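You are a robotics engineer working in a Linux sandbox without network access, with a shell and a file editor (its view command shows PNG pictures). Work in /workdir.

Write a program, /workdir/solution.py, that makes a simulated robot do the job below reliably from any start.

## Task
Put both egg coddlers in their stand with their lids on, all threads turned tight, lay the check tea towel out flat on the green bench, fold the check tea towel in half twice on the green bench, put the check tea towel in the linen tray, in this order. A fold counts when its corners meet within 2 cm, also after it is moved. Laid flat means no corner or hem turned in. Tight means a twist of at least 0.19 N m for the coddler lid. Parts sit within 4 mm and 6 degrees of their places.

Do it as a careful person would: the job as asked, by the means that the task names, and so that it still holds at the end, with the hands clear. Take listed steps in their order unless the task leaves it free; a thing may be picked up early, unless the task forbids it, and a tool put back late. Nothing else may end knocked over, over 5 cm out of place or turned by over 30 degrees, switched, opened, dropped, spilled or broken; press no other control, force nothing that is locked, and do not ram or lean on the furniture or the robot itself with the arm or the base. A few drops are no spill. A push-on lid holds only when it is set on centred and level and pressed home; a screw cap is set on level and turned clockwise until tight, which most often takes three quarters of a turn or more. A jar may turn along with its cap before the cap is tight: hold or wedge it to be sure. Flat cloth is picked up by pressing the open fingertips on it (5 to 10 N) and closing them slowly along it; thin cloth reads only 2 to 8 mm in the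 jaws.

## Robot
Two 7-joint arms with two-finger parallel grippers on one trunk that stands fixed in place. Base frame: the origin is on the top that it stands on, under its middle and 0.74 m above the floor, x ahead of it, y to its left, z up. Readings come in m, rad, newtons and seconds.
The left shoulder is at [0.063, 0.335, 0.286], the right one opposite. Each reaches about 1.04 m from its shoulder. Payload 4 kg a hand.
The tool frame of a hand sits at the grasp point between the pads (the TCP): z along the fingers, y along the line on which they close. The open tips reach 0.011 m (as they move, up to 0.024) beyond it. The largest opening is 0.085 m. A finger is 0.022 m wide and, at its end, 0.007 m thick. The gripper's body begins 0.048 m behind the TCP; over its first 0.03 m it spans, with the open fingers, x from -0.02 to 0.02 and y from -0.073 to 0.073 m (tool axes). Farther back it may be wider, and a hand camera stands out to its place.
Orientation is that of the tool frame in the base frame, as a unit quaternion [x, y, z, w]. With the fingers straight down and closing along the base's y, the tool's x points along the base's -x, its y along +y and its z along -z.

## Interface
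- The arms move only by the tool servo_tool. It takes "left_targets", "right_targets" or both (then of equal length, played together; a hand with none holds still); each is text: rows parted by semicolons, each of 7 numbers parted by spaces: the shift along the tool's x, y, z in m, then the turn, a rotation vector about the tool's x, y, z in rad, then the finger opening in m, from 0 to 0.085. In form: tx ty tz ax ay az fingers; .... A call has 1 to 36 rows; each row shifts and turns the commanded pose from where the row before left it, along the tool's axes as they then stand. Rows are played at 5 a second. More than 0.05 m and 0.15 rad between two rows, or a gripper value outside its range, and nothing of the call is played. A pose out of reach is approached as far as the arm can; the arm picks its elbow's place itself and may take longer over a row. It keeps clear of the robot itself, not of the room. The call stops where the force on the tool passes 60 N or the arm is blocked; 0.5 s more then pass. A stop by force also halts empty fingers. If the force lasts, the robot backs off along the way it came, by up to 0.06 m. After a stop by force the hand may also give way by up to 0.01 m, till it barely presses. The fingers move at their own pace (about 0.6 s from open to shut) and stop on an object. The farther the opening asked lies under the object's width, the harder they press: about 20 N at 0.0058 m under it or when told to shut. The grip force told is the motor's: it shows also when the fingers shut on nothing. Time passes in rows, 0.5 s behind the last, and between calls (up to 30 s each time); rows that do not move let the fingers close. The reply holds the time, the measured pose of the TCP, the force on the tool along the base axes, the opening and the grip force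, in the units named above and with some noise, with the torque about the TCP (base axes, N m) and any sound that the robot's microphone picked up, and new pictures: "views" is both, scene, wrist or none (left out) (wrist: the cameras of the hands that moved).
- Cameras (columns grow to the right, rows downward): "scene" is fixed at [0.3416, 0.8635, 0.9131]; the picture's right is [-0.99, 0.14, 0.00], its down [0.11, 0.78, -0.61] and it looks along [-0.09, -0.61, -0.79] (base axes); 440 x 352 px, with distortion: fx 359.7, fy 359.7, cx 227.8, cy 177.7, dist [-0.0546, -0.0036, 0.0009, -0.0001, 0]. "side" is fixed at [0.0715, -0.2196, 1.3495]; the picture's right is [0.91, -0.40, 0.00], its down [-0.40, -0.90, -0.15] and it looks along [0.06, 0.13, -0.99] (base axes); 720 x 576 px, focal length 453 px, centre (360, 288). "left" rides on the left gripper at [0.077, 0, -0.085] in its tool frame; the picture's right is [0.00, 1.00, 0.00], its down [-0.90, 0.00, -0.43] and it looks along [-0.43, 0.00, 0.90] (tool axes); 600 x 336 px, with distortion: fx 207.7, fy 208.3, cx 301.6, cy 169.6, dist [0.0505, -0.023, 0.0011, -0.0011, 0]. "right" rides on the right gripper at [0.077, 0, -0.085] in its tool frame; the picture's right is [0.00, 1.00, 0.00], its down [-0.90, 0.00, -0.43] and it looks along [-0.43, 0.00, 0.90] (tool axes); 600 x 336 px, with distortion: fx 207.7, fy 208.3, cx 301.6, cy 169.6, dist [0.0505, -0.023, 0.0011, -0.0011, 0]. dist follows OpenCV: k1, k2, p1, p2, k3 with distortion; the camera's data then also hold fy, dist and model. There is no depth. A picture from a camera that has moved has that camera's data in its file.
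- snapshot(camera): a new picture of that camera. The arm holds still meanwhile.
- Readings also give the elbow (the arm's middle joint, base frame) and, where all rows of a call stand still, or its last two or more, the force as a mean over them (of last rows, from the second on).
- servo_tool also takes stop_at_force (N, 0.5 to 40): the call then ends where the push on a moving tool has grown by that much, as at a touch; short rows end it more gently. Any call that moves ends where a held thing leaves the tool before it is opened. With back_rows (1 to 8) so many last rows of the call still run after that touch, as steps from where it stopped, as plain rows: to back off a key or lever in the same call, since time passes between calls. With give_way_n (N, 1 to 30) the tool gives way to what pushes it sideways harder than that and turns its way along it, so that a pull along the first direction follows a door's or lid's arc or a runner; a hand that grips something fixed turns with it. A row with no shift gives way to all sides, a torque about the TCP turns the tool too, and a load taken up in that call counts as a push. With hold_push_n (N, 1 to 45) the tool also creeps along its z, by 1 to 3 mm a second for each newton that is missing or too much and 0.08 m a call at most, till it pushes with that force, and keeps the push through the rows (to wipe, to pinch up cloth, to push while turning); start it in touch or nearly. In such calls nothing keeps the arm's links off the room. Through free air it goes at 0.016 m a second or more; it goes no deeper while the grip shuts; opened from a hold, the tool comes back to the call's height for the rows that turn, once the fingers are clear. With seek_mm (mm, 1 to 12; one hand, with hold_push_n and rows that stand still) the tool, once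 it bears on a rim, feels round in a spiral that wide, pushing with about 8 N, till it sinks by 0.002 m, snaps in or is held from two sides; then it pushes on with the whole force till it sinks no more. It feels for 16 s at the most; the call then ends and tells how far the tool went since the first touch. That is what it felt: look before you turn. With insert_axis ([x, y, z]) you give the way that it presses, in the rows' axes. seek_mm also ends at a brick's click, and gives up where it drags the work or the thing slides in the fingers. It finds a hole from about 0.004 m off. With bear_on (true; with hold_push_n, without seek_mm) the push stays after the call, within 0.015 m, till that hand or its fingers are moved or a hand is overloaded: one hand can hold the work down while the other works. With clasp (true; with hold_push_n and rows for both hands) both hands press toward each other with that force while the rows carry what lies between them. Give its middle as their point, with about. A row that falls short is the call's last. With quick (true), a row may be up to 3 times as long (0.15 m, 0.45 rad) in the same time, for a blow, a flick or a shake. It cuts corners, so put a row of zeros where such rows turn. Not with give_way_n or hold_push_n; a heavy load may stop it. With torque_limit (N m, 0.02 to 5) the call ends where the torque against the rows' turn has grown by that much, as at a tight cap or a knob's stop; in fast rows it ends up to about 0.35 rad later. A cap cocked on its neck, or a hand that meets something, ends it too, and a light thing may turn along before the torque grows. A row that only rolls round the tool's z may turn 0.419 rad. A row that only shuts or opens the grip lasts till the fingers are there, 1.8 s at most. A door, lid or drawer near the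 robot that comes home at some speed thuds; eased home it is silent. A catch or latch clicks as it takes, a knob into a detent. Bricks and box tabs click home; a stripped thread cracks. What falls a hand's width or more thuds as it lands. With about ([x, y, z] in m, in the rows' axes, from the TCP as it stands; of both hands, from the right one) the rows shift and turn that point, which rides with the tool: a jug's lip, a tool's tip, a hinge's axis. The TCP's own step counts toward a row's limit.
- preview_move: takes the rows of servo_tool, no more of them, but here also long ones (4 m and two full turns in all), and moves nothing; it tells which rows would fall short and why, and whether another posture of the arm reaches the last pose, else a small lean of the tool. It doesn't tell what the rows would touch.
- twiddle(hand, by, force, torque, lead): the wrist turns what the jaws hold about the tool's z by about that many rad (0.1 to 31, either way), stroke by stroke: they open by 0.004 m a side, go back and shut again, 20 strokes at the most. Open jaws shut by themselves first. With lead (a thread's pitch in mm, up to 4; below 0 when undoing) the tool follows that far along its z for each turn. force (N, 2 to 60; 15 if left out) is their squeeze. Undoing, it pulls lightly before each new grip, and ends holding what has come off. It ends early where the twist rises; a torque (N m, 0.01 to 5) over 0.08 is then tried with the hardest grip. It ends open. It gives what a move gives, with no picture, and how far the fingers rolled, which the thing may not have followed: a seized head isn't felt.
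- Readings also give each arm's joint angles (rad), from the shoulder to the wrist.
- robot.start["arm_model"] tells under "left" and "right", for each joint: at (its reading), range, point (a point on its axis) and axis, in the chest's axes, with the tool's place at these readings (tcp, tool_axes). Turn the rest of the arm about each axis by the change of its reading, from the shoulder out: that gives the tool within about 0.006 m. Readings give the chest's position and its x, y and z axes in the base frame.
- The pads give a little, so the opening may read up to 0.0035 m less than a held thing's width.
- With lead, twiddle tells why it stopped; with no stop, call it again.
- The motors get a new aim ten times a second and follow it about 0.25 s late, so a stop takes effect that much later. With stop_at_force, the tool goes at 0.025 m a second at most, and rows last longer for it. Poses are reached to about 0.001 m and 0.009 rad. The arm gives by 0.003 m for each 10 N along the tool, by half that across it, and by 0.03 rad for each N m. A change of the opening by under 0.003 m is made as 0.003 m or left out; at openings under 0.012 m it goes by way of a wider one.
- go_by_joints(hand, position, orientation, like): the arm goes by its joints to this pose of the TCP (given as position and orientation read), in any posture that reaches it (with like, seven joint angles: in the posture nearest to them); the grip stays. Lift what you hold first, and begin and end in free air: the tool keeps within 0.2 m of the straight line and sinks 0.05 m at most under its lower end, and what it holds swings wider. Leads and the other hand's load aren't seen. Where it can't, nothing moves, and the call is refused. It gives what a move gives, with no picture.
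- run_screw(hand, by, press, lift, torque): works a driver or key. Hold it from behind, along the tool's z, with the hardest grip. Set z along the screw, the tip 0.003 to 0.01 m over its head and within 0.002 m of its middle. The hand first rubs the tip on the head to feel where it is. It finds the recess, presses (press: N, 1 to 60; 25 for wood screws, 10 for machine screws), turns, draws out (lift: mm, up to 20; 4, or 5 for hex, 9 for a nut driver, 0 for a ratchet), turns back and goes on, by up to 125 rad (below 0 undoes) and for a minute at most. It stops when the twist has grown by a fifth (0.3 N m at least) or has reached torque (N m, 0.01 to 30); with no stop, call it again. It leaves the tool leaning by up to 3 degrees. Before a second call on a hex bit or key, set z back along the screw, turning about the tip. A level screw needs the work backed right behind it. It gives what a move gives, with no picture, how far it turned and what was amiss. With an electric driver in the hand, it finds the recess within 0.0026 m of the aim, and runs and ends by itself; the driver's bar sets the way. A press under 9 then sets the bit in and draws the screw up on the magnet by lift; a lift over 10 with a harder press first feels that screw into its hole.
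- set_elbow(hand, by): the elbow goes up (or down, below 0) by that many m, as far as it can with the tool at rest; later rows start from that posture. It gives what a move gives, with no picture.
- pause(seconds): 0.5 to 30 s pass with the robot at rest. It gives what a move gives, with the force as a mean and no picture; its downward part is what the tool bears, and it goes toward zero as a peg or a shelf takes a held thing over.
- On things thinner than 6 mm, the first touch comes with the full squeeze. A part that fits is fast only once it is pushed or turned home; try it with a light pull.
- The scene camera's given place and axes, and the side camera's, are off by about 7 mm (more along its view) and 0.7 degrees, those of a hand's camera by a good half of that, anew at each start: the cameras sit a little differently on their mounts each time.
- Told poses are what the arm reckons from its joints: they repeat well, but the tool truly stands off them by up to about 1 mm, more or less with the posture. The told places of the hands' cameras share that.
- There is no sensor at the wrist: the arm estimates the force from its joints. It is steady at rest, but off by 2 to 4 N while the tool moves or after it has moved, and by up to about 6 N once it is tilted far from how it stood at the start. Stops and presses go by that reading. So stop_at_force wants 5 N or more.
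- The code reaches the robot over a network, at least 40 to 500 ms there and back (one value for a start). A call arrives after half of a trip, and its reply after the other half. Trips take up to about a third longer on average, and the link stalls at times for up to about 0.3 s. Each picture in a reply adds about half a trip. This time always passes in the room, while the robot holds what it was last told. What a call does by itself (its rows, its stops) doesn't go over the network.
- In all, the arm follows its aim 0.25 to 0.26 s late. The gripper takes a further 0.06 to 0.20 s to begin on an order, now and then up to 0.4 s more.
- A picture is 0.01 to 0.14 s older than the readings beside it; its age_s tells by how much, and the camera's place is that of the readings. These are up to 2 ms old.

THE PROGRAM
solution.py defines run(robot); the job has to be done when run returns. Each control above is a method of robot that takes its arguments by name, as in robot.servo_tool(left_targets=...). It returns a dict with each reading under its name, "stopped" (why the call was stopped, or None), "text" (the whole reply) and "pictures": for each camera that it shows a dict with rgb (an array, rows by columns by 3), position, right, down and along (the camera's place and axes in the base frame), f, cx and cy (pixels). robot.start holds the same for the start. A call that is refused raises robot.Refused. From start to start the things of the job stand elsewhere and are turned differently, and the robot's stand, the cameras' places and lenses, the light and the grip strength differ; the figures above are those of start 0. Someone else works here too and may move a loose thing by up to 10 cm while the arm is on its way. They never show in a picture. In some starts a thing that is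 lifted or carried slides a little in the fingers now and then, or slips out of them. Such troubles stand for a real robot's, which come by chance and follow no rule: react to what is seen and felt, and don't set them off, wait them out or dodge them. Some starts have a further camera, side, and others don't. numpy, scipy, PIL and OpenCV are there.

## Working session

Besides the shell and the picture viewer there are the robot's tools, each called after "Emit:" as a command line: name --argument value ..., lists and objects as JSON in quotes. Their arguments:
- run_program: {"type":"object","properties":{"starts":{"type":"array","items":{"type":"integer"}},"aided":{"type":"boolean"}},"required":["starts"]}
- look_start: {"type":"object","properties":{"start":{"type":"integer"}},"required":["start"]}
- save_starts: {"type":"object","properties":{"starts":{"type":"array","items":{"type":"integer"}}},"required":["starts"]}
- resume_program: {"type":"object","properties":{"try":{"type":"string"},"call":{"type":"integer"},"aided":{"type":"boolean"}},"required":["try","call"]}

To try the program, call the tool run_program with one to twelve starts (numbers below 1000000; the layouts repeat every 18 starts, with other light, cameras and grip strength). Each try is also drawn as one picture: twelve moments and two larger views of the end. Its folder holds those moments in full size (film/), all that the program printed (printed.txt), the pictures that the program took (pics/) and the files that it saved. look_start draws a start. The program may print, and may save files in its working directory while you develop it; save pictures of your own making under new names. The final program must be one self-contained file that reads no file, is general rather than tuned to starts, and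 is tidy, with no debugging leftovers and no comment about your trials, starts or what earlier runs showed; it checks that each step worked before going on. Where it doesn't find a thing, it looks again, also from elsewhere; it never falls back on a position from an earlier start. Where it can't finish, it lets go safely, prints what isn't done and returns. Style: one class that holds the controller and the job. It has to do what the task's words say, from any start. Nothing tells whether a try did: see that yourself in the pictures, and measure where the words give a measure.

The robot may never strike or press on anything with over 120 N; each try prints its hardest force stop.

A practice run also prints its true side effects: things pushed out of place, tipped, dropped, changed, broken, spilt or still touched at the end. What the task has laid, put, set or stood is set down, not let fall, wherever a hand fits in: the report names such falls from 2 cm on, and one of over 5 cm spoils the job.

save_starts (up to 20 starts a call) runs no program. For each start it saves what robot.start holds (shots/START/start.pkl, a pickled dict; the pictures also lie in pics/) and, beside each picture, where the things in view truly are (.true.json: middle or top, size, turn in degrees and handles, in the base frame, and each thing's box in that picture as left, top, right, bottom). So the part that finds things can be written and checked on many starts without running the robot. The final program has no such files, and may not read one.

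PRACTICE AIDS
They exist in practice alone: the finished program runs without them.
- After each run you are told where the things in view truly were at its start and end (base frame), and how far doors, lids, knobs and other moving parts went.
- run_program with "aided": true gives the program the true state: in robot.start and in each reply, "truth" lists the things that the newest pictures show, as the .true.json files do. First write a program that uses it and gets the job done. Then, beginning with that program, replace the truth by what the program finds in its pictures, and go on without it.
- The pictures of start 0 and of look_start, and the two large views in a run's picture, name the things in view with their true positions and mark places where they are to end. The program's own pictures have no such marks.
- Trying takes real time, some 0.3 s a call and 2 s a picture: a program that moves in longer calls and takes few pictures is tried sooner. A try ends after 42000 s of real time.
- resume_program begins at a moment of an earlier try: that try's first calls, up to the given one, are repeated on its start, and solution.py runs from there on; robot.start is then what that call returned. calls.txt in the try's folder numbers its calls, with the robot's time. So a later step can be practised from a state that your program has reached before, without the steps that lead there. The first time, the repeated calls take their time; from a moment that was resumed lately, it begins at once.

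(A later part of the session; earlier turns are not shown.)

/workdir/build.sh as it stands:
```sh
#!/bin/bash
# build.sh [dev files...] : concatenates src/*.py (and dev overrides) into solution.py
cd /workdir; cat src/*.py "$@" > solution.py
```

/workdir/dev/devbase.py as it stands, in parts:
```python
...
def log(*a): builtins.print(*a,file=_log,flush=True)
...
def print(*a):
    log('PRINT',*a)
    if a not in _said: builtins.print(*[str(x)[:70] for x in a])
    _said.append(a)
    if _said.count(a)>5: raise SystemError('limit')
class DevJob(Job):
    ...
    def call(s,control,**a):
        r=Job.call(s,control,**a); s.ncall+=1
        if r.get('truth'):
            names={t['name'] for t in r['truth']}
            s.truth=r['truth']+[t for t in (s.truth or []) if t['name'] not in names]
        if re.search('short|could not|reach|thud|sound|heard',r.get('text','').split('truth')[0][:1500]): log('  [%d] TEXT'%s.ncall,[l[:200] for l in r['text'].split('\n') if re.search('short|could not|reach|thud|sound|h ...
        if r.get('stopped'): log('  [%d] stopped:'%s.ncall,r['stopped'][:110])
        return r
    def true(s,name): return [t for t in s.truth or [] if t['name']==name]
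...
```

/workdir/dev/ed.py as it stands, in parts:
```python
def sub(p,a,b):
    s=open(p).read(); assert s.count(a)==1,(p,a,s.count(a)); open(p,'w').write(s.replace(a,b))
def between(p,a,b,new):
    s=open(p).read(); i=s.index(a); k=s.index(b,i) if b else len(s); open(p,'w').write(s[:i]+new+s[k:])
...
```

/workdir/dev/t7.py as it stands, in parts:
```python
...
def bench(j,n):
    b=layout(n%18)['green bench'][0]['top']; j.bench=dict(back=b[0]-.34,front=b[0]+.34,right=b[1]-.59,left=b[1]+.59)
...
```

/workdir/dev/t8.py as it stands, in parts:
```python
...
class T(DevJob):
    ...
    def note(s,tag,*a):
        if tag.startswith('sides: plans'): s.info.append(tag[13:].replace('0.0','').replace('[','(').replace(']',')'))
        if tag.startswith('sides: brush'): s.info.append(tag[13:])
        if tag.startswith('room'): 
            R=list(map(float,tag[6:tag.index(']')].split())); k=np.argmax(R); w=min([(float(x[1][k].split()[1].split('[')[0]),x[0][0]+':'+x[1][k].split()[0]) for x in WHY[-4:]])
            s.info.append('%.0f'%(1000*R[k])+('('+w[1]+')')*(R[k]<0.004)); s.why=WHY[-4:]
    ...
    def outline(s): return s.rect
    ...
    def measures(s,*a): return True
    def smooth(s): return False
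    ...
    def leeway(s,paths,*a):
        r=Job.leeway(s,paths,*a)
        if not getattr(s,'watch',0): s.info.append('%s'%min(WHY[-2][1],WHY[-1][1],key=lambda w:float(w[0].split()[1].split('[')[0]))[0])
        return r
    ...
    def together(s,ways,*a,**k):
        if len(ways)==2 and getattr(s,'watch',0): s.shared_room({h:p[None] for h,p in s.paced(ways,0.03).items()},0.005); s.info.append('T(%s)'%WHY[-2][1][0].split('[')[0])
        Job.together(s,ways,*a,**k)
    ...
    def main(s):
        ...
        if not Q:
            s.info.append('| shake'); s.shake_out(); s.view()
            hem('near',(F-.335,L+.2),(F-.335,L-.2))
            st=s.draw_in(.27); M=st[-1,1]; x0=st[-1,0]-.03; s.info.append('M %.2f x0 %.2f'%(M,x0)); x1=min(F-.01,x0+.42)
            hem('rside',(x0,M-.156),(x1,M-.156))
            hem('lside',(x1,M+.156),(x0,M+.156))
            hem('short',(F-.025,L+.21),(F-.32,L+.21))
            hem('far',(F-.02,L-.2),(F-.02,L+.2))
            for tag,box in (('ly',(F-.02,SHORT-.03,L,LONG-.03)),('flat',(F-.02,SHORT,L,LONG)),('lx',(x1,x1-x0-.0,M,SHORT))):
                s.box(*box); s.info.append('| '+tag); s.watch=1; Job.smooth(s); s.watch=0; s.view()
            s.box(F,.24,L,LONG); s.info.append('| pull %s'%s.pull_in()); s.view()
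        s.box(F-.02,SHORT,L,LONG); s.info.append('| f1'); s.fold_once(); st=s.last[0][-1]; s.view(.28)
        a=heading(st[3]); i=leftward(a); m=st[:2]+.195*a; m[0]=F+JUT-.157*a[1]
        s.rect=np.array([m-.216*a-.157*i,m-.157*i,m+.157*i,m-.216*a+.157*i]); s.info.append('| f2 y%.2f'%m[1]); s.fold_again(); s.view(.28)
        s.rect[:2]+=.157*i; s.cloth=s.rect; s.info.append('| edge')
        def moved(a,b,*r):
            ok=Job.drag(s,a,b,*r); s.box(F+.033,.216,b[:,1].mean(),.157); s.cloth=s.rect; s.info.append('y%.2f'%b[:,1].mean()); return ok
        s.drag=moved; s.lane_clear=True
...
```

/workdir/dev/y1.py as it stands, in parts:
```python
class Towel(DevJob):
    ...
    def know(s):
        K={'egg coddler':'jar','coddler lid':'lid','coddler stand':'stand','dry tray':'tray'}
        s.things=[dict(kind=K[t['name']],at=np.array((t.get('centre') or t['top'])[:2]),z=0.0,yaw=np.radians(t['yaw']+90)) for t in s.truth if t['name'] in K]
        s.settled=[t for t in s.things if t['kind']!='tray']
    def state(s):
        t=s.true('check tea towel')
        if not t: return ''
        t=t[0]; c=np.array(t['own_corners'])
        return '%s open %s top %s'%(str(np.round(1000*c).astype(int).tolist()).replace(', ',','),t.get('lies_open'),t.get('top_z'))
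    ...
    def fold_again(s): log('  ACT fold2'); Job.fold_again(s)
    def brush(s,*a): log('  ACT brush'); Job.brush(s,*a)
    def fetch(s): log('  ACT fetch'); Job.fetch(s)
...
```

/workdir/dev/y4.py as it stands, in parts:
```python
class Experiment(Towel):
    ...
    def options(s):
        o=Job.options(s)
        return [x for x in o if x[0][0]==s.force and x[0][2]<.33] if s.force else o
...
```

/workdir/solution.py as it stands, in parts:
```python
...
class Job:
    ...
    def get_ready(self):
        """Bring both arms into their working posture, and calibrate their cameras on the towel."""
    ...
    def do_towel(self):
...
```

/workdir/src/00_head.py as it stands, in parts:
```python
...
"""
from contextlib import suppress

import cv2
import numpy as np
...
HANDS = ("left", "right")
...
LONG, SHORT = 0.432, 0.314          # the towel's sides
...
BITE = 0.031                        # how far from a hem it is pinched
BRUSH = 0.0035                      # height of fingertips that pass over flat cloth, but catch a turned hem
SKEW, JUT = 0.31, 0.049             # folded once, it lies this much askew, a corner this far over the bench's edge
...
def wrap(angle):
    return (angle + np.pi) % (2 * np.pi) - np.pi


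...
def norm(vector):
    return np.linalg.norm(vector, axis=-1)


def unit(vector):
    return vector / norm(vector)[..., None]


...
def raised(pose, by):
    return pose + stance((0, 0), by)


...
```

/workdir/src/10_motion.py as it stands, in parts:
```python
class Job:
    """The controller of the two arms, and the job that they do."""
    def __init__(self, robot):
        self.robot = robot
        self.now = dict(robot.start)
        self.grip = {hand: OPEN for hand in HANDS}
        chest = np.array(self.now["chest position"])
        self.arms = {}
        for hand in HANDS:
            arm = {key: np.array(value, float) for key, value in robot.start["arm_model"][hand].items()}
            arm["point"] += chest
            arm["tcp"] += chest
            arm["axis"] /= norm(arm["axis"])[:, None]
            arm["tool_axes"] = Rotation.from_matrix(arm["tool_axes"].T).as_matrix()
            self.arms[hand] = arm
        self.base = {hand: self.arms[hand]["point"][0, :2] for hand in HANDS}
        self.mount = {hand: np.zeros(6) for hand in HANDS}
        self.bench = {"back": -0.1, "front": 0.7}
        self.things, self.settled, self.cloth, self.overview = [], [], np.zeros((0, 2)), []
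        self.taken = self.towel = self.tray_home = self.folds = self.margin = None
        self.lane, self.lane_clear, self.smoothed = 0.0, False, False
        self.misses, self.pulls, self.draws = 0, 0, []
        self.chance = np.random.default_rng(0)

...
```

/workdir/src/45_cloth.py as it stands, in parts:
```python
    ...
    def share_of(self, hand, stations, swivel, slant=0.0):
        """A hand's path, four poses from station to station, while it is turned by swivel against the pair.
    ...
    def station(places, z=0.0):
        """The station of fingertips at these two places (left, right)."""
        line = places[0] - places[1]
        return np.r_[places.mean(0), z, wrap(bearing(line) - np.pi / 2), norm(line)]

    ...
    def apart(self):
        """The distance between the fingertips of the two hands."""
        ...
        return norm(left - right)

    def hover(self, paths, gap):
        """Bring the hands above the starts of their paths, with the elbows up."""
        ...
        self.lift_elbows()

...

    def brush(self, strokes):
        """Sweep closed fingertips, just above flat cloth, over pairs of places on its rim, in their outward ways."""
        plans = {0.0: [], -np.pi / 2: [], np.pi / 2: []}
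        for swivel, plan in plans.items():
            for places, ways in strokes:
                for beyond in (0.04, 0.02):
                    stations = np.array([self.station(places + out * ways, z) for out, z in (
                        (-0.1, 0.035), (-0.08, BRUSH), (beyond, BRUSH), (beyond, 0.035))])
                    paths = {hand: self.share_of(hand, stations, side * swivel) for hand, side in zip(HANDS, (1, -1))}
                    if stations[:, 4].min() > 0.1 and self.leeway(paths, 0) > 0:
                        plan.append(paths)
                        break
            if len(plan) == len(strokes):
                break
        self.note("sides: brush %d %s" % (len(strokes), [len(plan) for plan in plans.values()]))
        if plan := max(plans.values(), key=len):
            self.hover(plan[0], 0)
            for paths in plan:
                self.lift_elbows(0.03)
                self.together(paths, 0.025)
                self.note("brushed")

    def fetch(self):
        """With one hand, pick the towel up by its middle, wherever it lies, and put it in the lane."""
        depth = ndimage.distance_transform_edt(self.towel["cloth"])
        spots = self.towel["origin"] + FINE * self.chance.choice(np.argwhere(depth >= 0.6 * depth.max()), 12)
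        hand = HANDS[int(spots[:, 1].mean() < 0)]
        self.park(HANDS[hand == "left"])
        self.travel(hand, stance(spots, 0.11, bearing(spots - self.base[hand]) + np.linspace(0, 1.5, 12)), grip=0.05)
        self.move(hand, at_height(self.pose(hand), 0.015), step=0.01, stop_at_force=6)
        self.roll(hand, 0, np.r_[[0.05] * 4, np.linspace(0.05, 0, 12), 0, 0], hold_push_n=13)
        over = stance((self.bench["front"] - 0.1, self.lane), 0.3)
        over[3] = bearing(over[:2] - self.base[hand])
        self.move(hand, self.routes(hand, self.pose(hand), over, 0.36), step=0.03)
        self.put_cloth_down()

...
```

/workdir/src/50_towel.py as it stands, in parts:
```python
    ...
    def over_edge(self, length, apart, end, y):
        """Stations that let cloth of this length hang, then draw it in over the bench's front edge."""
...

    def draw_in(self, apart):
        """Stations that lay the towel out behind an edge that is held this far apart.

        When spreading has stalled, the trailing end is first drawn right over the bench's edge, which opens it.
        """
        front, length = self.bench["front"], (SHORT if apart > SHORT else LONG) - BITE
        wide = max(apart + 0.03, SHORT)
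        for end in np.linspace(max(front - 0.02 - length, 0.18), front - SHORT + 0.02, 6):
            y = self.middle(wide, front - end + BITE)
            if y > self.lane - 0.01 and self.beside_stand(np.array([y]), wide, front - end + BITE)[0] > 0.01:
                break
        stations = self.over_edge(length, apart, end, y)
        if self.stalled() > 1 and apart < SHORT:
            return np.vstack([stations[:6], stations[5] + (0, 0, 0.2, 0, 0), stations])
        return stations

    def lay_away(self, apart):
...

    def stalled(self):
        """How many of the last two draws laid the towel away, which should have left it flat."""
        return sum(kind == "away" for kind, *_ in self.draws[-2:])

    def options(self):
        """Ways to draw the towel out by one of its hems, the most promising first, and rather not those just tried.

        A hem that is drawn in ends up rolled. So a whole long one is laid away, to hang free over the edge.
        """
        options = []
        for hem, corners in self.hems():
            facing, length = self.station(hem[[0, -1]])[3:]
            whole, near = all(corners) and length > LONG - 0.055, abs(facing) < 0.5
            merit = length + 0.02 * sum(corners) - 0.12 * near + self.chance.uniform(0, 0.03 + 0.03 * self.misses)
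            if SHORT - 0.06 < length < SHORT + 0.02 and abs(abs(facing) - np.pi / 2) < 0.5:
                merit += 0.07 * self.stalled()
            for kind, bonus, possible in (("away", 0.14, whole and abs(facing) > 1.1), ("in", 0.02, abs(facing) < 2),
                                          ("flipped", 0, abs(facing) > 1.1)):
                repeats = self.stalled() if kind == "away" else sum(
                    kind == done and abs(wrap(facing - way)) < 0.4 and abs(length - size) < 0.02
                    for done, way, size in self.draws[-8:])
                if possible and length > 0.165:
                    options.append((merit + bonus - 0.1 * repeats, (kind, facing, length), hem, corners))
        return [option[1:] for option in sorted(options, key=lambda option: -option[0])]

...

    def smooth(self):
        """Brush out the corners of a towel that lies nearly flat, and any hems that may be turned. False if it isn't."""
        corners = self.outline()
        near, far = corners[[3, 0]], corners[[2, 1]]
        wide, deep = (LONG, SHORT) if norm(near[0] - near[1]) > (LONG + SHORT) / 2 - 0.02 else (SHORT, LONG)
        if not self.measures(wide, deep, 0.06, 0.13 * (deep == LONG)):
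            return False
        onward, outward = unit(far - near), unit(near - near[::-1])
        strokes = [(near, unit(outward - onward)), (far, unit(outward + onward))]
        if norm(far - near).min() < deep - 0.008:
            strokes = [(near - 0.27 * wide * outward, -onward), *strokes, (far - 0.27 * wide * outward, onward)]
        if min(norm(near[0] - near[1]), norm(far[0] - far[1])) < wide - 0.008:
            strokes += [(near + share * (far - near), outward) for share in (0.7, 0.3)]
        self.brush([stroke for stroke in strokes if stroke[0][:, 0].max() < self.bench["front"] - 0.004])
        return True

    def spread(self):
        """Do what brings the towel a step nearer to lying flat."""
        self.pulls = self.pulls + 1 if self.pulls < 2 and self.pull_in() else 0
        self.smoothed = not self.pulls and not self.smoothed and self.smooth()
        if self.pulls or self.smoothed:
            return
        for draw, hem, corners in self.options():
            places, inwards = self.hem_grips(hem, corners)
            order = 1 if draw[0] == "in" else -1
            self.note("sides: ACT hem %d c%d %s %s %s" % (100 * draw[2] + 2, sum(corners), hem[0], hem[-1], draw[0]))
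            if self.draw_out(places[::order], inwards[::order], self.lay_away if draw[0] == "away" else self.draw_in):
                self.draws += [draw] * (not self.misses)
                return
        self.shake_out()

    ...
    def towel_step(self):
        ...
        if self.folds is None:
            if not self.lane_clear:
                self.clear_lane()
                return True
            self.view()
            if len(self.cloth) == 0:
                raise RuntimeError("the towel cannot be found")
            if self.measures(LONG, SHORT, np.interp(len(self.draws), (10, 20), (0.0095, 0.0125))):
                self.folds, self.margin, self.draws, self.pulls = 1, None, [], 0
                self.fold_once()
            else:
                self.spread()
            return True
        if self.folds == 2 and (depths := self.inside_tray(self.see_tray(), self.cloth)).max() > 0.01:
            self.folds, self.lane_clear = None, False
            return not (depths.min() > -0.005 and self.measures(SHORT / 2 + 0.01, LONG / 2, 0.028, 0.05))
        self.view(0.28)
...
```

```bash
cd /workdir; cat dev/ed.py; cat > /tmp/e.py <<'E'
exec(open('/workdir/dev/ed.py').read())
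between(C,'    def brush(self, strokes):','    def fetch(self):','''    def brush(self, hand, end, way):
        """Sweep closed fingertips over flat cloth and out over this place on its rim, while the other hand pins it."""
        brushing = np.array([[one == hand] for one in HANDS])
        for beyond, swivel in product((0.06, 0.04, 0.02), (0, -np.pi / 2, np.pi / 2)):
            stations = np.array([self.station(end + np.where(brushing, out, -0.26) * way, z)
                                 for out, z in ((-0.07, BRUSH), (beyond, BRUSH), (beyond, 0.03))])
            paths = {one: raised(self.share_of(one, stations, side * swivel), -0.006 * (one != hand))
                     for one, side in zip(HANDS, (1, -1))}
            if self.leeway(paths, 0) > 0:
                self.hover(paths, 0)
                self.together({one: path[:1] for one, path in paths.items()})
                self.together(paths, 0.025)
                self.note("brushed %.2f %.1f" % (beyond, swivel))
                return

''')
between(T,'    def smooth(self):','    def spread(self):','''    def smooth(self):
        """Brush out a towel that lies nearly flat, where laying it away does not open it. False if there is no call."""
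        corners = self.outline()
        near, far = corners[[3, 0]], corners[[2, 1]]
        narrow = min(norm(near[0] - near[1]), norm(far[0] - far[1])) < LONG - 0.012
        tried = any(kind == "away" for kind, *_ in self.draws)
        if len(self.cloth) < 1.015 * self.brushed or not ((narrow or tried) and self.measures(LONG, SHORT, 0.07)):
            return False
        self.brushed = len(self.cloth)
        onward, outward = unit(far - near), unit(near - near[::-1])
        strokes = [(near - 0.27 * LONG * outward, 0.6 * outward - onward)] * int(norm(far - near).min() < SHORT - 0.008)
        strokes += [(near, outward - onward)]
        strokes += [(near + share * (far - near), outward) for share in (0.3, 0.7) if narrow]
        for ends, ways in [*strokes, (far, outward + onward)]:
            for hand, end, way in zip(HANDS, ends, unit(ways)):
                if end[0] < self.bench["front"] - 0.004:
                    self.brush(hand, end, way)
        return True

''')
sub(T,'''        self.smoothed = not self.pulls and not self.smoothed and self.smooth()
        if self.pulls or self.smoothed:
            return
''','''        if self.pulls or self.smooth():
            return
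        self.brushed = 0
''')
between(T,'    def stalled(self):','    def options(self):','')
between(T,'            if SHORT - 0.06 < length < SHORT + 0.02','            for kind, bonus, possible','')
sub(T,'''                repeats = self.stalled() if kind == "away" else sum(
                    kind == done and abs(wrap(facing - way)) < 0.4 and abs(length - size) < 0.02
                    for done, way, size in self.draws[-8:])
''','''                alike = [kind == done and abs(wrap(facing - way)) < 0.4 and abs(length - size) < 0.02
                         for done, way, size in self.draws[-8:]]
                repeats = 4 * any(done == "away" for done, *_ in self.draws[-1:]) if kind == "away" else sum(alike)
''')
sub(T,'merit + bonus - 0.1 * repeats','merit + bonus - 0.06 * repeats')
sub(T,'''        """Stations that lay the towel out behind an edge that is held this far apart.

        When spreading has stalled, the trailing end is first drawn right over the bench's edge, which opens it.
        """
''','''        """Stations that lay the towel out behind an edge that is held this far apart."""
''')
sub(T,'''        stations = self.over_edge(length, apart, end, y)
        if self.stalled() > 1 and apart < SHORT:
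            return np.vstack([stations[:6], stations[5] + (0, 0, 0.2, 0, 0), stations])
        return stations
''','''        return self.over_edge(length, apart, end, y)
''')
sub(T,'self.folds, self.margin, self.draws, self.pulls = 1, None, [], 0','self.folds, self.margin, self.draws, self.pulls, self.brushed = 1, None, [], 0, 0')
sub(M,'self.lane, self.lane_clear, self.smoothed = 0.0, False, False','self.lane, self.lane_clear = 0.0, False')
sub(M,'self.misses, self.pulls, self.draws = 0, 0, []','self.misses, self.pulls, self.brushed, self.draws = 0, 0, 0, []')
sub(H,'from contextlib import suppress\n','from contextlib import suppress\nfrom itertools import product\n')
sub(H,'BRUSH = 0.0035                      # height','BRUSH = 0.001                       # height')
E
python3 /tmp/e.py; sed -i "s/    def brush(s,\*a): log('  ACT brush'); Job.brush(s,\*a)/    def smooth(s):\n        r=Job.smooth(s)\n        if r: log('  ACT brush')\n        return r/" dev/y1.py; grep -n -A3 "def smooth" dev/y1.py
python3 - <<'E'
import re
p='/workdir/dev/t8.py'; t=open(p).read()
t=t.replace("if tag.startswith('sides: brush'): s.info.append(tag[13:])","if tag.startswith('brushed'): s.info.append(tag[9:].replace(' ','/').replace('.06/0.0','+'))")
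t=t.replace("(('ly',(F-.02,SHORT-.03,L,LONG-.03)),('flat',(F-.02,SHORT,L,LONG)),('lx',(x1,x1-x0-.0,M,SHORT)))","(('ly',(F-.02,SHORT-.03,L,LONG-.03)),('flat',(F-.005,SHORT-.01,L,LONG-.02)))")
t=t.replace("s.watch=1; Job.smooth(s); s.watch=0","s.watch=2; s.brushed=0; Job.smooth(s); s.watch=0")
t=t.replace("if len(ways)==2 and getattr(s,'watch',0):","if len(ways)==2 and getattr(s,'watch',0)==1:")
open(p,'w').write(t)
E
./build.sh dev/devbase.py; python3 dev/t8.py | sed -e 's/ tray.*| ly/ | ly/' -e 's/| pull.*//' | cut -c1-260
```

```text
def sub(p,a,b):
    s=open(p).read(); assert s.count(a)==1,(p,a,s.count(a)); open(p,'w').write(s.replace(a,b))
def between(p,a,b,new):
    s=open(p).read(); i=s.index(a); k=s.index(b,i) if b else len(s); open(p,'w').write(s[:i]+new+s[k:])
H,M,K,D,S,C,T,R=('/workdir/src/%s.py'%n for n in '00_head 10_motion 20_camera 30_coddlers 40_seeing 45_cloth 50_towel 90_run'.split())
31:    def smooth(s):
32-        r=Job.smooth(s)
33-        if r: log('  ACT brush')
34-        return r
0 ok sim 582 cpu 19 lane 0.000 | shake 10/0.05,0.05 | near 6/0.05,0.05 in M 0.00 x0 0.23 | rside 13 in | lside 13 in | short 15 in | far 24/0.00,0.11 away | ly + + + + + .04/0.0 + + + + | flat + + + + + .04/0.0 + + + + joint@7/9 0.009[ 0.6  0.5  0.   2.5 -0.  
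1 ok sim 649 cpu 21 | ly + + + + .02/1.6 .04/0.0 + .04/0.0 + + | flat + + + + .02/1.6 .04/0.0 + .04/0.0 + + joint@3/9 0.007[ 0.2  0.5  0.   2.5  0.   0.2 -0.2] 
2 ok sim 614 cpu 22 | ly + + + + + .04/0.0 + .04/0.0 + + | flat + + + + + .04/0.0 + .04/0.0 + + joint@7/9 0.008[ 0.6  0.5 -0.   2.5 -0.   0.2 -0.6] 
3 ok sim 660 cpu 22 | ly + + + + + .04/0.0 + .04/0.0 + + | flat + + + + + .04/0.0 + .04/0.0 + + joint@0/9 0.007[ 0.1  0.5 -0.   2.5  0.   0.1 -0.1] 
4 ok sim 602 cpu 21 | ly + + .02/1.6 + + .04/0.0 + .04/0.0 + + | flat + + + + .04/0.0 + .04/0.0 + + joint@3/9 0.007[ 0.2  0.5  0.   2.5  0.   0.2 -0.2] 
5 ok sim 612 cpu 23 | ly + + .02/1.6 + + .02/0.0 + .02/0.0 + + | flat + + .02/1.6 + + .02/1.6 + .02/1.6 + + joint@4/9 0.008[-0.1  0.5 -0.   2.5  0.   0.1  0.1] 
6 ok sim 643 cpu 18 | ly + + + + .02/1.6 .04/0.0 + .04/0.0 + + | flat + + + + .02/1.6 .04/0.0 + .04/0.0 + + joint@4/9 0.007[ 0.   0.5 -0.   2.5  0.   0.1 -0. ] 
7 ok sim 584 cpu 17 lane 0.000 | shake 11/0.05,0.05 | near 8/0.05,0.05 in M 0.00 x0 0.15 | rside -101(l:miss@5/9) 10 U in | lside -101(r:miss@5/9) 10 in | short 9 in | far 24/0.00,0.11 away | ly + + + + + + + + + + | flat + + + + + + + + + + joint@7/9 0.009[ 0
8 ok sim 622 cpu 18 | ly + + + + + .04/0.0 + .04/0.0 + + | flat + + + + + .04/0.0 + .04/0.0 + + joint@6/9 0.008[ 0.5  0.5  0.   2.5 -0.   0.1 -0.4] 
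9 ok sim 630 cpu 19 | ly + + + + + .04/0.0 .02/1.6 .04/0.0 + + | flat + + + + + .04/0.0 .02/1.6 .04/0.0 + + joint@8/9 0.008[ 0.6  0.5  0.   2.5 -0.   0.1 -0.6] 
10 ok sim 668 cpu 21 lane 0.000 | shake 24/0.05,0.05 | near 8/0.05,0.05 in M 0.00 x0 0.25 | rside 18 U in | lside 18 in | short 17 in | far 24/0.00,0.11 away | ly .04/1.6 + + + + .04/0.0 + + + + | flat .04/1.6 + + + + .04/1.6 + + + + joint@7/9 0.009[ 0.6  0.5 
11 ok sim 656 cpu 22 | ly + + .04/0.0 + .04/1.6 .04/0.0 + .04/0.0 + + | flat + + + + .04/1.6 .04/0.0 + .04/0.0 + + joint@7/9 0.009[ 0.6  0.5  0.   2.5 -0.   0.1 -0.5] 
12 ok sim 630 cpu 21 | ly + + + + + .04/0.0 + .04/0.0 + + | flat + + + + + .04/0.0 + .04/0.0 + + joint@5/9 0.007[ 0.3  0.5 -0.   2.5  0.   0.3 -0.3] 
13 ok sim 645 cpu 19 | ly + + + + .02/1.6 .04/0.0 + .04/0.0 + + | flat + + + + .02/1.6 .04/0.0 + .04/0.0 + + joint@4/9 0.007[ 0.1  0.5 -0.   2.5  0.   0.1 -0.1] 
14 ok sim 643 cpu 20 | ly + + + + + .02/0.0 + .02/0.0 + + | flat + + + + + .02/1.6 + .02/1.6 + + joint@8/9 0.007[ 0.6  0.6 -0.1  2.5 -0.1  0.4 -0.6] 
15 ok sim 639 cpu 17 | ly + + .04/1.6 + + .04/0.0 + .04/0.0 + + | flat + + .02/1.6 + + .04/0.0 + .04/0.0 + + joint@5/9 0.007[ 0.3  0.5  0.   2.5 -0.   0.1 -0.3] 
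16 ok sim 655 cpu 22 | ly + + + + + .02/0.0 + .02/0.0 + + | flat + + + + + .02/1.6 + .02/1.6 + + joint@8/9 0.007[ 0.6  0.6 -0.   2.5 -0.1  0.4 -0.6] 
17 ok sim 659 cpu 20 | ly + + .02/1.6 + + .02/0.0 + .02/0.0 + + | flat + + .02/1.6 + + .02/1.6 + .02/1.6 + + joint@5/9 0.008[-0.4  0.5 -0.   2.5  0.   0.3  0.3] 
```

```bash
cd /workdir; cat > dev/y4.py <<'E'
class Experiment(Towel):
    force=None; tests=0
    def towel_step(s):
        if s.now['time_s']>760: return False
        return Job.towel_step(s)
    def fold_once(s):
        kind=('F-trap','IN','FL')[(s.tests+s.seed//3)%3]; s.tests+=1; log('  FLAT; TEST',kind)
        s.folds=None; s.force=kind; s.brushed=1e9; s.pulls=2
        s.spread(); s.force=None; s.draws=[('away',9,9),('x',9,9)]
    def options(s):
        o=Job.options(s)
        return [x for x in o if x[0][0]==('in' if s.force=='IN' else 'flipped') and (x[0][2]<.33)==(s.force!='FL')] if s.force else o
    def main(s):
        global BRUSH
        s.seed=int(1000*s.true('dry tray')[0]['top'][0]); BRUSH=(0,.001,.002)[s.seed%3]; log('BRUSH',BRUSH); print('BRUSH',BRUSH)
        s.draws=[('away',9,9),('x',9,9)]
        s.know(); s.get_ready(); s.do_towel(); log('END',s.now['time_s'],s.state())
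E
./build.sh dev/devbase.py dev/y1.py dev/y4.py; python3 -m py_compile solution.py
```

```text
(no output)
```

Emit:
run_program --starts '[306,308,310,311,312,314,315,316,319,320,321,322]' --aided true

```text
start 306: the program ran to its end; ended at 768 s after 290 calls; force stops 0; side effects: none; picture: runs/042_start306/film.png
truly, at the start (base frame, m): coddler stand middle [0.172, 0.228, 0.01], turned -160.0 degrees; egg coddler middle [0.439, 0.31, 0.029], turned 176.0 degrees; egg coddler middle [0.455, 0.396, 0.029], turned 30.0 degrees; coddler lid middle [0.254, 0.41, 0.018], turned -158.0 degrees; coddler lid middle [0.309, 0.297, 0.018], turned 40.0 degrees; check tea towel middle [0.302, -0.044, 0.018], its own corners [[0.331, 0.069, 0.003], [0.247, 0.047, 0.001], [0.262, 0.001, 0.034], [0.377, -0.112, 0.001]], 24% lying open; green bench top [0.235, -0.05, 0.0], turned 90.0 degrees; dry tray top [0.339, -0.406, 0.006], turned 116.0 degrees
truly, at the end (base frame, m): coddler stand middle [0.172, 0.228, 0.01], turned -160.0 degrees; egg coddler middle [0.439, 0.31, 0.029], turned 176.0 degrees; egg coddler middle [0.455, 0.396, 0.029], turned 30.0 degrees; coddler lid middle [0.254, 0.41, 0.018], turned -158.0 degrees; coddler lid middle [0.309, 0.297, 0.018], turned 40.0 degrees; check tea towel middle [0.373, 0.041, 0.003], its own corners [[0.209, -0.158, 0.001], [0.396, 0.078, 0.001], [0.504, 0.253, 0.007], [0.59, -0.04, 0.01]], 73% lying open; green bench top [0.235, -0.05, 0.0], turned 90.0 degrees; dry tray top [0.339, -0.406, 0.006], turned 116.0 degrees; linen tray middle [0.339, -0.406, 0.015], turned 116.0 degrees
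BRUSH 0
Trying again: the hands were held up.

start 308: the program ran to its end; ended at 797 s after 291 calls; force stops 0; side effects: none; picture: runs/042_start308/film.png
truly, at the start (base frame, m): coddler stand middle [0.307, 0.481, 0.01], turned -20.0 degrees; egg coddler middle [0.391, 0.266, 0.029], turned -140.0 degrees; egg coddler middle [0.18, 0.189, 0.029], turned 110.0 degrees; coddler lid middle [0.157, 0.433, 0.018], turned 180.0 degrees; coddler lid middle [0.469, 0.365, 0.018], turned -25.0 degrees; check tea towel middle [0.323, 0.003, 0.02], its own corners [[0.321, 0.119, 0.005], [0.256, 0.06, 0.001], [0.232, -0.005, 0.001], [0.424, -0.074, 0.001]], 23% lying open; green bench top [0.185, 0.0, 0.0], turned 90.0 degrees; dry tray top [0.289, -0.333, 0.006], turned 91.0 degrees; linen tray middle [0.289, -0.333, 0.015], turned 91.0 degrees
truly, at the end (base frame, m): coddler stand middle [0.307, 0.481, 0.01], turned -20.0 degrees; egg coddler middle [0.391, 0.266, 0.029], turned -140.0 degrees; egg coddler middle [0.18, 0.189, 0.029], turned 110.0 degrees; coddler lid middle [0.157, 0.433, 0.018], turned 180.0 degrees; coddler lid middle [0.469, 0.365, 0.018], turned -25.0 degrees; check tea towel middle [0.351, -0.018, 0.0], its own corners [[0.541, -0.176, -0.027], [0.549, 0.133, -0.024], [0.193, 0.142, 0.007], [0.192, -0.171, 0.003]], 87% lying open; green bench top [0.185, 0.0, 0.0], turned 90.0 degrees; dry tray top [0.385, -0.454, 0.006], turned 90.0 degrees; linen tray middle [0.385, -0.454, 0.015], turned 90.0 degrees
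BRUSH 0.001
Trying again: the hands were held up.

start 310: the program ran to its end; ended at 761 s after 299 calls; force stops 0; side effects: none; picture: runs/042_start310/film.png
truly, at the start (base frame, m): coddler stand middle [0.195, 0.207, 0.01], turned -172.0 degrees; egg coddler middle [0.18, 0.351, 0.029], turned 177.0 degrees; egg coddler middle [0.37, 0.184, 0.029], turned -168.0 degrees; coddler lid middle [0.342, 0.434, 0.018], turned -128.0 degrees; coddler lid middle [0.432, 0.357, 0.018], turned -94.0 degrees; check tea towel middle [0.278, -0.114, 0.018], its own corners [[0.336, -0.007, 0.002], [0.25, 0.0, 0.001], [0.272, -0.075, 0.041], [0.369, -0.23, 0.001]], 26% lying open; green bench top [0.185, -0.05, 0.0], turned 90.0 degrees; dry tray top [0.335, -0.413, 0.006], turned 78.0 degrees
truly, at the end (base frame, m): coddler stand middle [0.196, 0.211, 0.01], turned -173.0 degrees; egg coddler middle [0.18, 0.351, 0.029], turned 177.0 degrees; egg coddler middle [0.37, 0.184, 0.029], turned -168.0 degrees; coddler lid middle [0.342, 0.434, 0.018], turned -128.0 degrees; coddler lid middle [0.432, 0.357, 0.018], turned -94.0 degrees; check tea towel middle [0.356, -0.105, 0.001], its own corners [[0.511, 0.114, 0.004], [0.195, 0.109, 0.001], [0.2, -0.325, 0.001], [0.515, -0.319, 0.001]], 100% lying open; green bench top [0.185, -0.05, 0.0], turned 90.0 degrees; dry tray top [0.377, -0.489, 0.006], turned 90.0 degrees; linen tray middle [0.377, -0.489, 0.015], turned 90.0 degrees
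BRUSH 0.002

start 311: the program ran to its end; ended at 764 s after 304 calls; force stops 0; side effects: none; picture: runs/042_start311/film.png
truly, at the start (base frame, m): coddler stand middle [0.173, 0.091, 0.01], turned -104.0 degrees; egg coddler middle [0.389, 0.238, 0.029], turned 61.0 degrees; egg coddler middle [0.228, 0.263, 0.029], turned 68.0 degrees; coddler lid middle [0.454, 0.36, 0.018], turned 57.0 degrees; coddler lid middle [0.311, 0.5, 0.018], turned -93.0 degrees; check tea towel middle [0.309, -0.007, 0.02], its own corners [[0.371, 0.093, 0.003], [0.292, 0.107, 0.001], [0.278, 0.037, 0.049], [0.388, -0.133, 0.001]], 26% lying open; green bench top [0.235, 0.0, 0.0], turned 90.0 degrees; dry tray top [0.399, -0.305, 0.006], turned 78.0 degrees; linen tray middle [0.399, -0.305, 0.015], turned 78.0 degrees
truly, at the end (base frame, m): coddler stand middle [0.173, 0.091, 0.01], turned -104.0 degrees; egg coddler middle [0.389, 0.238, 0.029], turned 61.0 degrees; egg coddler middle [0.228, 0.263, 0.029], turned 68.0 degrees; coddler lid middle [0.454, 0.36, 0.018], turned 57.0 degrees; coddler lid middle [0.311, 0.5, 0.018], turned -93.0 degrees; check tea towel middle [0.374, -0.163, 0.001], its own corners [[0.204, -0.356, 0.001], [0.519, -0.388, 0.001], [0.527, 0.048, 0.001], [0.22, 0.047, 0.014]], 96% lying open; green bench top [0.235, 0.0, 0.0], turned 90.0 degrees; dry tray top [0.428, -0.531, 0.006], turned 87.0 degrees; linen tray middle [0.428, -0.531, 0.015], turned 87.0 degrees
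BRUSH 0

start 312: the program ran to its end; ended at 772 s after 308 calls; force stops 0; side effects: none; picture: runs/042_start312/film.png
truly, at the start (base frame, m): coddler stand middle [0.388, 0.156, 0.01], turned -58.0 degrees; egg coddler middle [0.222, 0.311, 0.029], turned -88.0 degrees; egg coddler middle [0.329, 0.336, 0.029], turned 21.0 degrees; coddler lid middle [0.442, 0.28, 0.018], turned -55.0 degrees; coddler lid middle [0.448, 0.433, 0.018], turned -32.0 degrees; check tea towel middle [0.382, -0.102, 0.018], its own corners [[0.45, -0.004, 0.01], [0.367, 0.015, 0.001], [0.339, -0.024, 0.001], [0.396, -0.266, 0.001]], 27% lying open; green bench top [0.235, -0.05, 0.0], turned 90.0 degrees; dry tray top [0.391, -0.386, 0.006], turned 62.0 degrees
truly, at the end (base frame, m): coddler stand middle [0.388, 0.156, 0.01], turned -58.0 degrees; egg coddler middle [0.222, 0.311, 0.029], turned -88.0 degrees; egg coddler middle [0.329, 0.336, 0.029], turned 21.0 degrees; coddler lid middle [0.442, 0.28, 0.018], turned -55.0 degrees; coddler lid middle [0.448, 0.433, 0.018], turned -32.0 degrees; check tea towel middle [0.392, -0.13, 0.001], its own corners [[0.54, 0.091, 0.001], [0.289, 0.079, 0.014], [0.29, -0.349, 0.01], [0.544, -0.344, 0.001]], 90% lying open; green bench top [0.235, -0.05, 0.0], turned 90.0 degrees; dry tray top [0.428, -0.524, 0.006], turned 89.0 degrees; linen tray middle [0.428, -0.524, 0.015], turned 89.0 degrees
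BRUSH 0.001

start 314: the program ran to its end; ended at 784 s after 282 calls; force stops 0; side effects: none; picture: runs/042_start314/film.png
truly, at the start (base frame, m): coddler stand middle [0.251, 0.275, 0.01], turned -127.0 degrees; egg coddler middle [0.326, 0.482, 0.029], turned 47.0 degrees; egg coddler middle [0.178, 0.399, 0.029], turned -104.0 degrees; coddler lid middle [0.496, 0.233, 0.018], turned -57.0 degrees; coddler lid middle [0.399, 0.378, 0.018], turned 52.0 degrees; check tea towel middle [0.371, 0.056, 0.017], its own corners [[0.386, 0.178, 0.003], [0.307, 0.142, 0.001], [0.237, 0.003, 0.003], [0.506, -0.045, 0.001]], 31% lying open; green bench top [0.235, 0.05, 0.0], turned 90.0 degrees; dry tray top [0.313, -0.266, 0.006], turned 75.0 degrees; linen tray middle [0.313, -0.266, 0.015], turned 75.0 degrees
truly, at the end (base frame, m): coddler stand middle [0.251, 0.275, 0.01], turned -127.0 degrees; egg coddler middle [0.326, 0.482, 0.029], turned 47.0 degrees; egg coddler middle [0.178, 0.399, 0.029], turned -104.0 degrees; coddler lid middle [0.496, 0.233, 0.018], turned -57.0 degrees; coddler lid middle [0.399, 0.378, 0.018], turned 52.0 degrees; check tea towel middle [0.496, -0.034, -0.01], its own corners [[0.35, 0.184, 0.002], [0.594, 0.179, -0.076], [0.583, -0.247, -0.075], [0.348, -0.251, 0.002]], 78% lying open; green bench top [0.235, 0.05, 0.0], turned 90.0 degrees; dry tray top [0.426, -0.418, 0.006], turned 90.0 degrees; linen tray middle [0.426, -0.418, 0.015], turned 90.0 degrees
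BRUSH 0.001

start 315: the program ran to its end; ended at 804 s after 284 calls; force stops 0; side effects: none; picture: runs/042_start315/film.png
truly, at the start (base frame, m): coddler stand middle [0.445, 0.294, 0.01], turned -162.0 degrees; egg coddler middle [0.21, 0.293, 0.029], turned 111.0 degrees; egg coddler middle [0.315, 0.312, 0.029], turned -66.0 degrees; coddler lid middle [0.388, 0.481, 0.018], turned -75.0 degrees; coddler lid middle [0.205, 0.513, 0.018], turned -36.0 degrees; check tea towel middle [0.325, 0.011, 0.02], its own corners [[0.392, 0.099, 0.005], [0.311, 0.126, 0.001], [0.293, 0.044, 0.052], [0.392, -0.085, 0.001]], 25% lying open; green bench top [0.235, 0.0, 0.0], turned 90.0 degrees; dry tray top [0.378, -0.295, 0.006], turned 89.0 degrees; linen tray middle [0.378, -0.295, 0.015], turned 89.0 degrees
truly, at the end (base frame, m): coddler stand middle [0.445, 0.294, 0.01], turned -162.0 degrees; egg coddler middle [0.21, 0.293, 0.029], turned 111.0 degrees; egg coddler middle [0.315, 0.312, 0.029], turned -66.0 degrees; coddler lid middle [0.388, 0.481, 0.018], turned -75.0 degrees; coddler lid middle [0.205, 0.513, 0.018], turned -36.0 degrees; check tea towel middle [0.391, -0.009, 0.002], its own corners [[0.247, -0.215, 0.006], [0.537, -0.22, 0.001], [0.539, 0.209, 0.001], [0.259, 0.163, 0.016]], 89% lying open; green bench top [0.235, 0.0, 0.0], turned 90.0 degrees; dry tray top [0.428, -0.398, 0.006], turned 90.0 degrees; linen tray middle [0.428, -0.398, 0.015], turned 90.0 degrees
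BRUSH 0
Trying again: the hands were held up.

start 316: the program ran to its end; ended at 765 s after 310 calls; force stops 0; side effects: none; picture: runs/042_start316/film.png
truly, at the start (base frame, m): coddler stand middle [0.149, 0.109, 0.01], turned -48.0 degrees; egg coddler middle [0.376, 0.311, 0.029], turned 159.0 degrees; egg coddler middle [0.23, 0.337, 0.029], turned -177.0 degrees; coddler lid middle [0.349, 0.192, 0.018], turned -161.0 degrees; coddler lid middle [0.398, 0.428, 0.018], turned 79.0 degrees; check tea towel middle [0.309, -0.013, 0.017], its own corners [[0.391, 0.074, 0.005], [0.307, 0.096, 0.001], [0.277, 0.044, 0.022], [0.369, -0.128, 0.001]], 27% lying open; green bench top [0.235, -0.05, 0.0], turned 90.0 degrees; dry tray top [0.301, -0.405, 0.006], turned 110.0 degrees; linen tray middle [0.301, -0.405, 0.015], turned 110.0 degrees
truly, at the end (base frame, m): coddler stand middle [0.149, 0.109, 0.01], turned -48.0 degrees; egg coddler middle [0.376, 0.311, 0.029], turned 159.0 degrees; egg coddler middle [0.23, 0.337, 0.029], turned -177.0 degrees; coddler lid middle [0.351, 0.195, 0.018], turned -165.0 degrees; coddler lid middle [0.398, 0.428, 0.018], turned 79.0 degrees; check tea towel middle [0.405, -0.105, 0.002], its own corners [[0.605, 0.041, -0.031], [0.592, -0.213, -0.03], [0.22, -0.246, 0.021], [0.216, 0.048, 0.002]], 79% lying open; green bench top [0.235, -0.05, 0.0], turned 90.0 degrees; dry tray top [0.425, -0.459, 0.006], turned 90.0 degrees; linen tray middle [0.425, -0.459, 0.015], turned 90.0 degrees
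BRUSH 0.001

start 319: the program ran to its end; ended at 816 s after 320 calls; force stops 0; side effects: none; picture: runs/042_start319/film.png
truly, at the start (base frame, m): coddler stand middle [0.338, 0.19, 0.01], turned 159.0 degrees; egg coddler middle [0.204, 0.492, 0.029], turned 26.0 degrees; egg coddler middle [0.203, 0.406, 0.029], turned 88.0 degrees; coddler lid middle [0.386, 0.402, 0.018], turned -138.0 degrees; coddler lid middle [0.176, 0.218, 0.018], turned -93.0 degrees; check tea towel middle [0.339, -0.028, 0.019], its own corners [[0.393, 0.067, 0.006], [0.308, 0.068, 0.001], [0.338, -0.05, 0.066], [0.446, -0.109, 0.004]], 25% lying open; green bench top [0.235, 0.0, 0.0], turned 90.0 degrees; dry tray top [0.347, -0.326, 0.006], turned 75.0 degrees; linen tray middle [0.347, -0.326, 0.015], turned 75.0 degrees
truly, at the end (base frame, m): coddler stand middle [0.338, 0.19, 0.01], turned 159.0 degrees; egg coddler middle [0.204, 0.492, 0.029], turned 26.0 degrees; egg coddler middle [0.203, 0.406, 0.029], turned 88.0 degrees; coddler lid middle [0.386, 0.402, 0.018], turned -138.0 degrees; coddler lid middle [0.176, 0.218, 0.018], turned -93.0 degrees; check tea towel middle [0.379, -0.111, 0.001], its own corners [[0.222, 0.1, 0.016], [0.529, 0.108, 0.001], [0.535, -0.327, 0.001], [0.223, -0.324, 0.001]], 100% lying open; green bench top [0.235, 0.0, 0.0], turned 90.0 degrees; dry tray top [0.427, -0.502, 0.006], turned 90.0 degrees; linen tray middle [0.427, -0.502, 0.015], turned 90.0 degrees
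BRUSH 0.002

start 320: the program ran to its end; ended at 775 s after 259 calls; force stops 0; side effects: none; picture: runs/042_start320/film.png
truly, at the start (base frame, m): coddler stand middle [0.335, 0.437, 0.01], turned 76.0 degrees; egg coddler middle [0.257, 0.552, 0.029], turned 33.0 degrees; egg coddler middle [-0.009, 0.559, 0.029], turned -120.0 degrees; coddler lid middle [0.352, 0.695, 0.018], turned 175.0 degrees; coddler lid middle [0.083, 0.68, 0.018], turned 138.0 degrees; check tea towel middle [0.232, 0.213, 0.021], its own corners [[0.304, 0.303, 0.003], [0.213, 0.316, 0.001], [0.193, 0.248, 0.053], [0.327, 0.124, 0.002]], 25% lying open; green bench top [0.135, 0.2, 0.0], turned 90.0 degrees; dry tray top [0.244, -0.099, 0.006], turned 83.0 degrees; linen tray middle [0.244, -0.099, 0.015], turned 83.0 degrees
truly, at the end (base frame, m): coddler stand middle [0.335, 0.437, 0.01], turned 76.0 degrees; egg coddler middle [0.257, 0.552, 0.029], turned 33.0 degrees; egg coddler middle [-0.009, 0.559, 0.029], turned -120.0 degrees; coddler lid middle [0.352, 0.695, 0.018], turned 175.0 degrees; coddler lid middle [0.083, 0.68, 0.018], turned 138.0 degrees; check tea towel middle [0.268, -0.005, 0.003], its own corners [[0.099, -0.21, 0.006], [0.391, -0.176, 0.017], [0.426, 0.21, 0.005], [0.181, 0.193, 0.003]], 88% lying open; green bench top [0.135, 0.2, 0.0], turned 90.0 degrees; dry tray top [0.323, -0.313, 0.006], turned 90.0 degrees; linen tray middle [0.323, -0.313, 0.015], turned 90.0 degrees
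BRUSH 0.001
Trying again: the hands were held up.

start 321: the program ran to its end; ended at 761 s after 255 calls; force stops 0; side effects: none; picture: runs/042_start321/film.png
truly, at the start (base frame, m): coddler stand middle [0.201, 0.205, 0.01], turned -16.0 degrees; egg coddler middle [0.208, 0.376, 0.029], turned -99.0 degrees; egg coddler middle [0.284, 0.479, 0.029], turned -91.0 degrees; coddler lid middle [0.332, 0.342, 0.018], turned -147.0 degrees; coddler lid middle [0.381, 0.459, 0.018], turned 8.0 degrees; check tea towel middle [0.324, -0.034, 0.02], its own corners [[0.315, 0.077, 0.012], [0.246, 0.032, 0.001], [0.254, -0.006, 0.001], [0.437, -0.108, 0.001]], 23% lying open; green bench top [0.235, 0.0, 0.0], turned 90.0 degrees; dry tray top [0.287, -0.413, 0.006], turned 97.0 degrees
truly, at the end (base frame, m): coddler stand middle [0.201, 0.205, 0.01], turned -16.0 degrees; egg coddler middle [0.208, 0.376, 0.029], turned -99.0 degrees; egg coddler middle [0.284, 0.479, 0.029], turned -91.0 degrees; coddler lid middle [0.332, 0.342, 0.018], turned -147.0 degrees; coddler lid middle [0.381, 0.459, 0.018], turned 8.0 degrees; check tea towel middle [0.405, -0.066, 0.001], its own corners [[0.557, -0.285, 0.001], [0.245, -0.275, 0.014], [0.247, 0.154, 0.001], [0.563, 0.148, 0.004]], 100% lying open; green bench top [0.235, 0.0, 0.0], turned 90.0 degrees; dry tray top [0.422, -0.443, 0.006], turned 90.0 degrees; linen tray middle [0.422, -0.443, 0.015], turned 90.0 degrees
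BRUSH 0.002

start 322: the program ran to its end; ended at 779 s after 285 calls; force stops 1, the hardest at 60 N; side effects: none; picture: runs/042_start322/film.png
truly, at the start (base frame, m): coddler stand middle [0.036, 0.636, 0.01], turned 49.0 degrees; egg coddler middle [0.408, 0.57, 0.029], turned 75.0 degrees; egg coddler middle [0.185, 0.419, 0.029], turned -87.0 degrees; coddler lid middle [0.262, 0.625, 0.018], turned -167.0 degrees; coddler lid middle [0.358, 0.682, 0.018], turned 110.0 degrees; check tea towel middle [0.259, 0.111, 0.019], its own corners [[0.323, 0.209, 0.006], [0.238, 0.219, 0.001], [0.253, 0.127, 0.056], [0.334, -0.029, 0.001]], 27% lying open; green bench top [0.135, 0.2, 0.0], turned 90.0 degrees; dry tray top [0.294, -0.182, 0.006], turned 97.0 degrees; linen tray middle [0.294, -0.182, 0.015], turned 97.0 degrees
truly, at the end (base frame, m): coddler stand middle [0.036, 0.636, 0.01], turned 49.0 degrees; egg coddler middle [0.408, 0.57, 0.029], turned 75.0 degrees; egg coddler middle [0.185, 0.419, 0.029], turned -87.0 degrees; coddler lid middle [0.262, 0.625, 0.018], turned -167.0 degrees; coddler lid middle [0.358, 0.682, 0.018], turned 110.0 degrees; check tea towel middle [0.402, 0.041, -0.01], its own corners [[0.268, -0.184, 0.001], [0.49, -0.157, -0.093], [0.492, 0.26, -0.068], [0.254, 0.247, 0.001]], 75% lying open; green bench top [0.135, 0.2, 0.0], turned 90.0 degrees; dry tray top [0.325, -0.313, 0.006], turned 90.0 degrees; linen tray middle [0.325, -0.313, 0.015], turned 90.0 degrees
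BRUSH 0
Trying again: the hands were held up.
```

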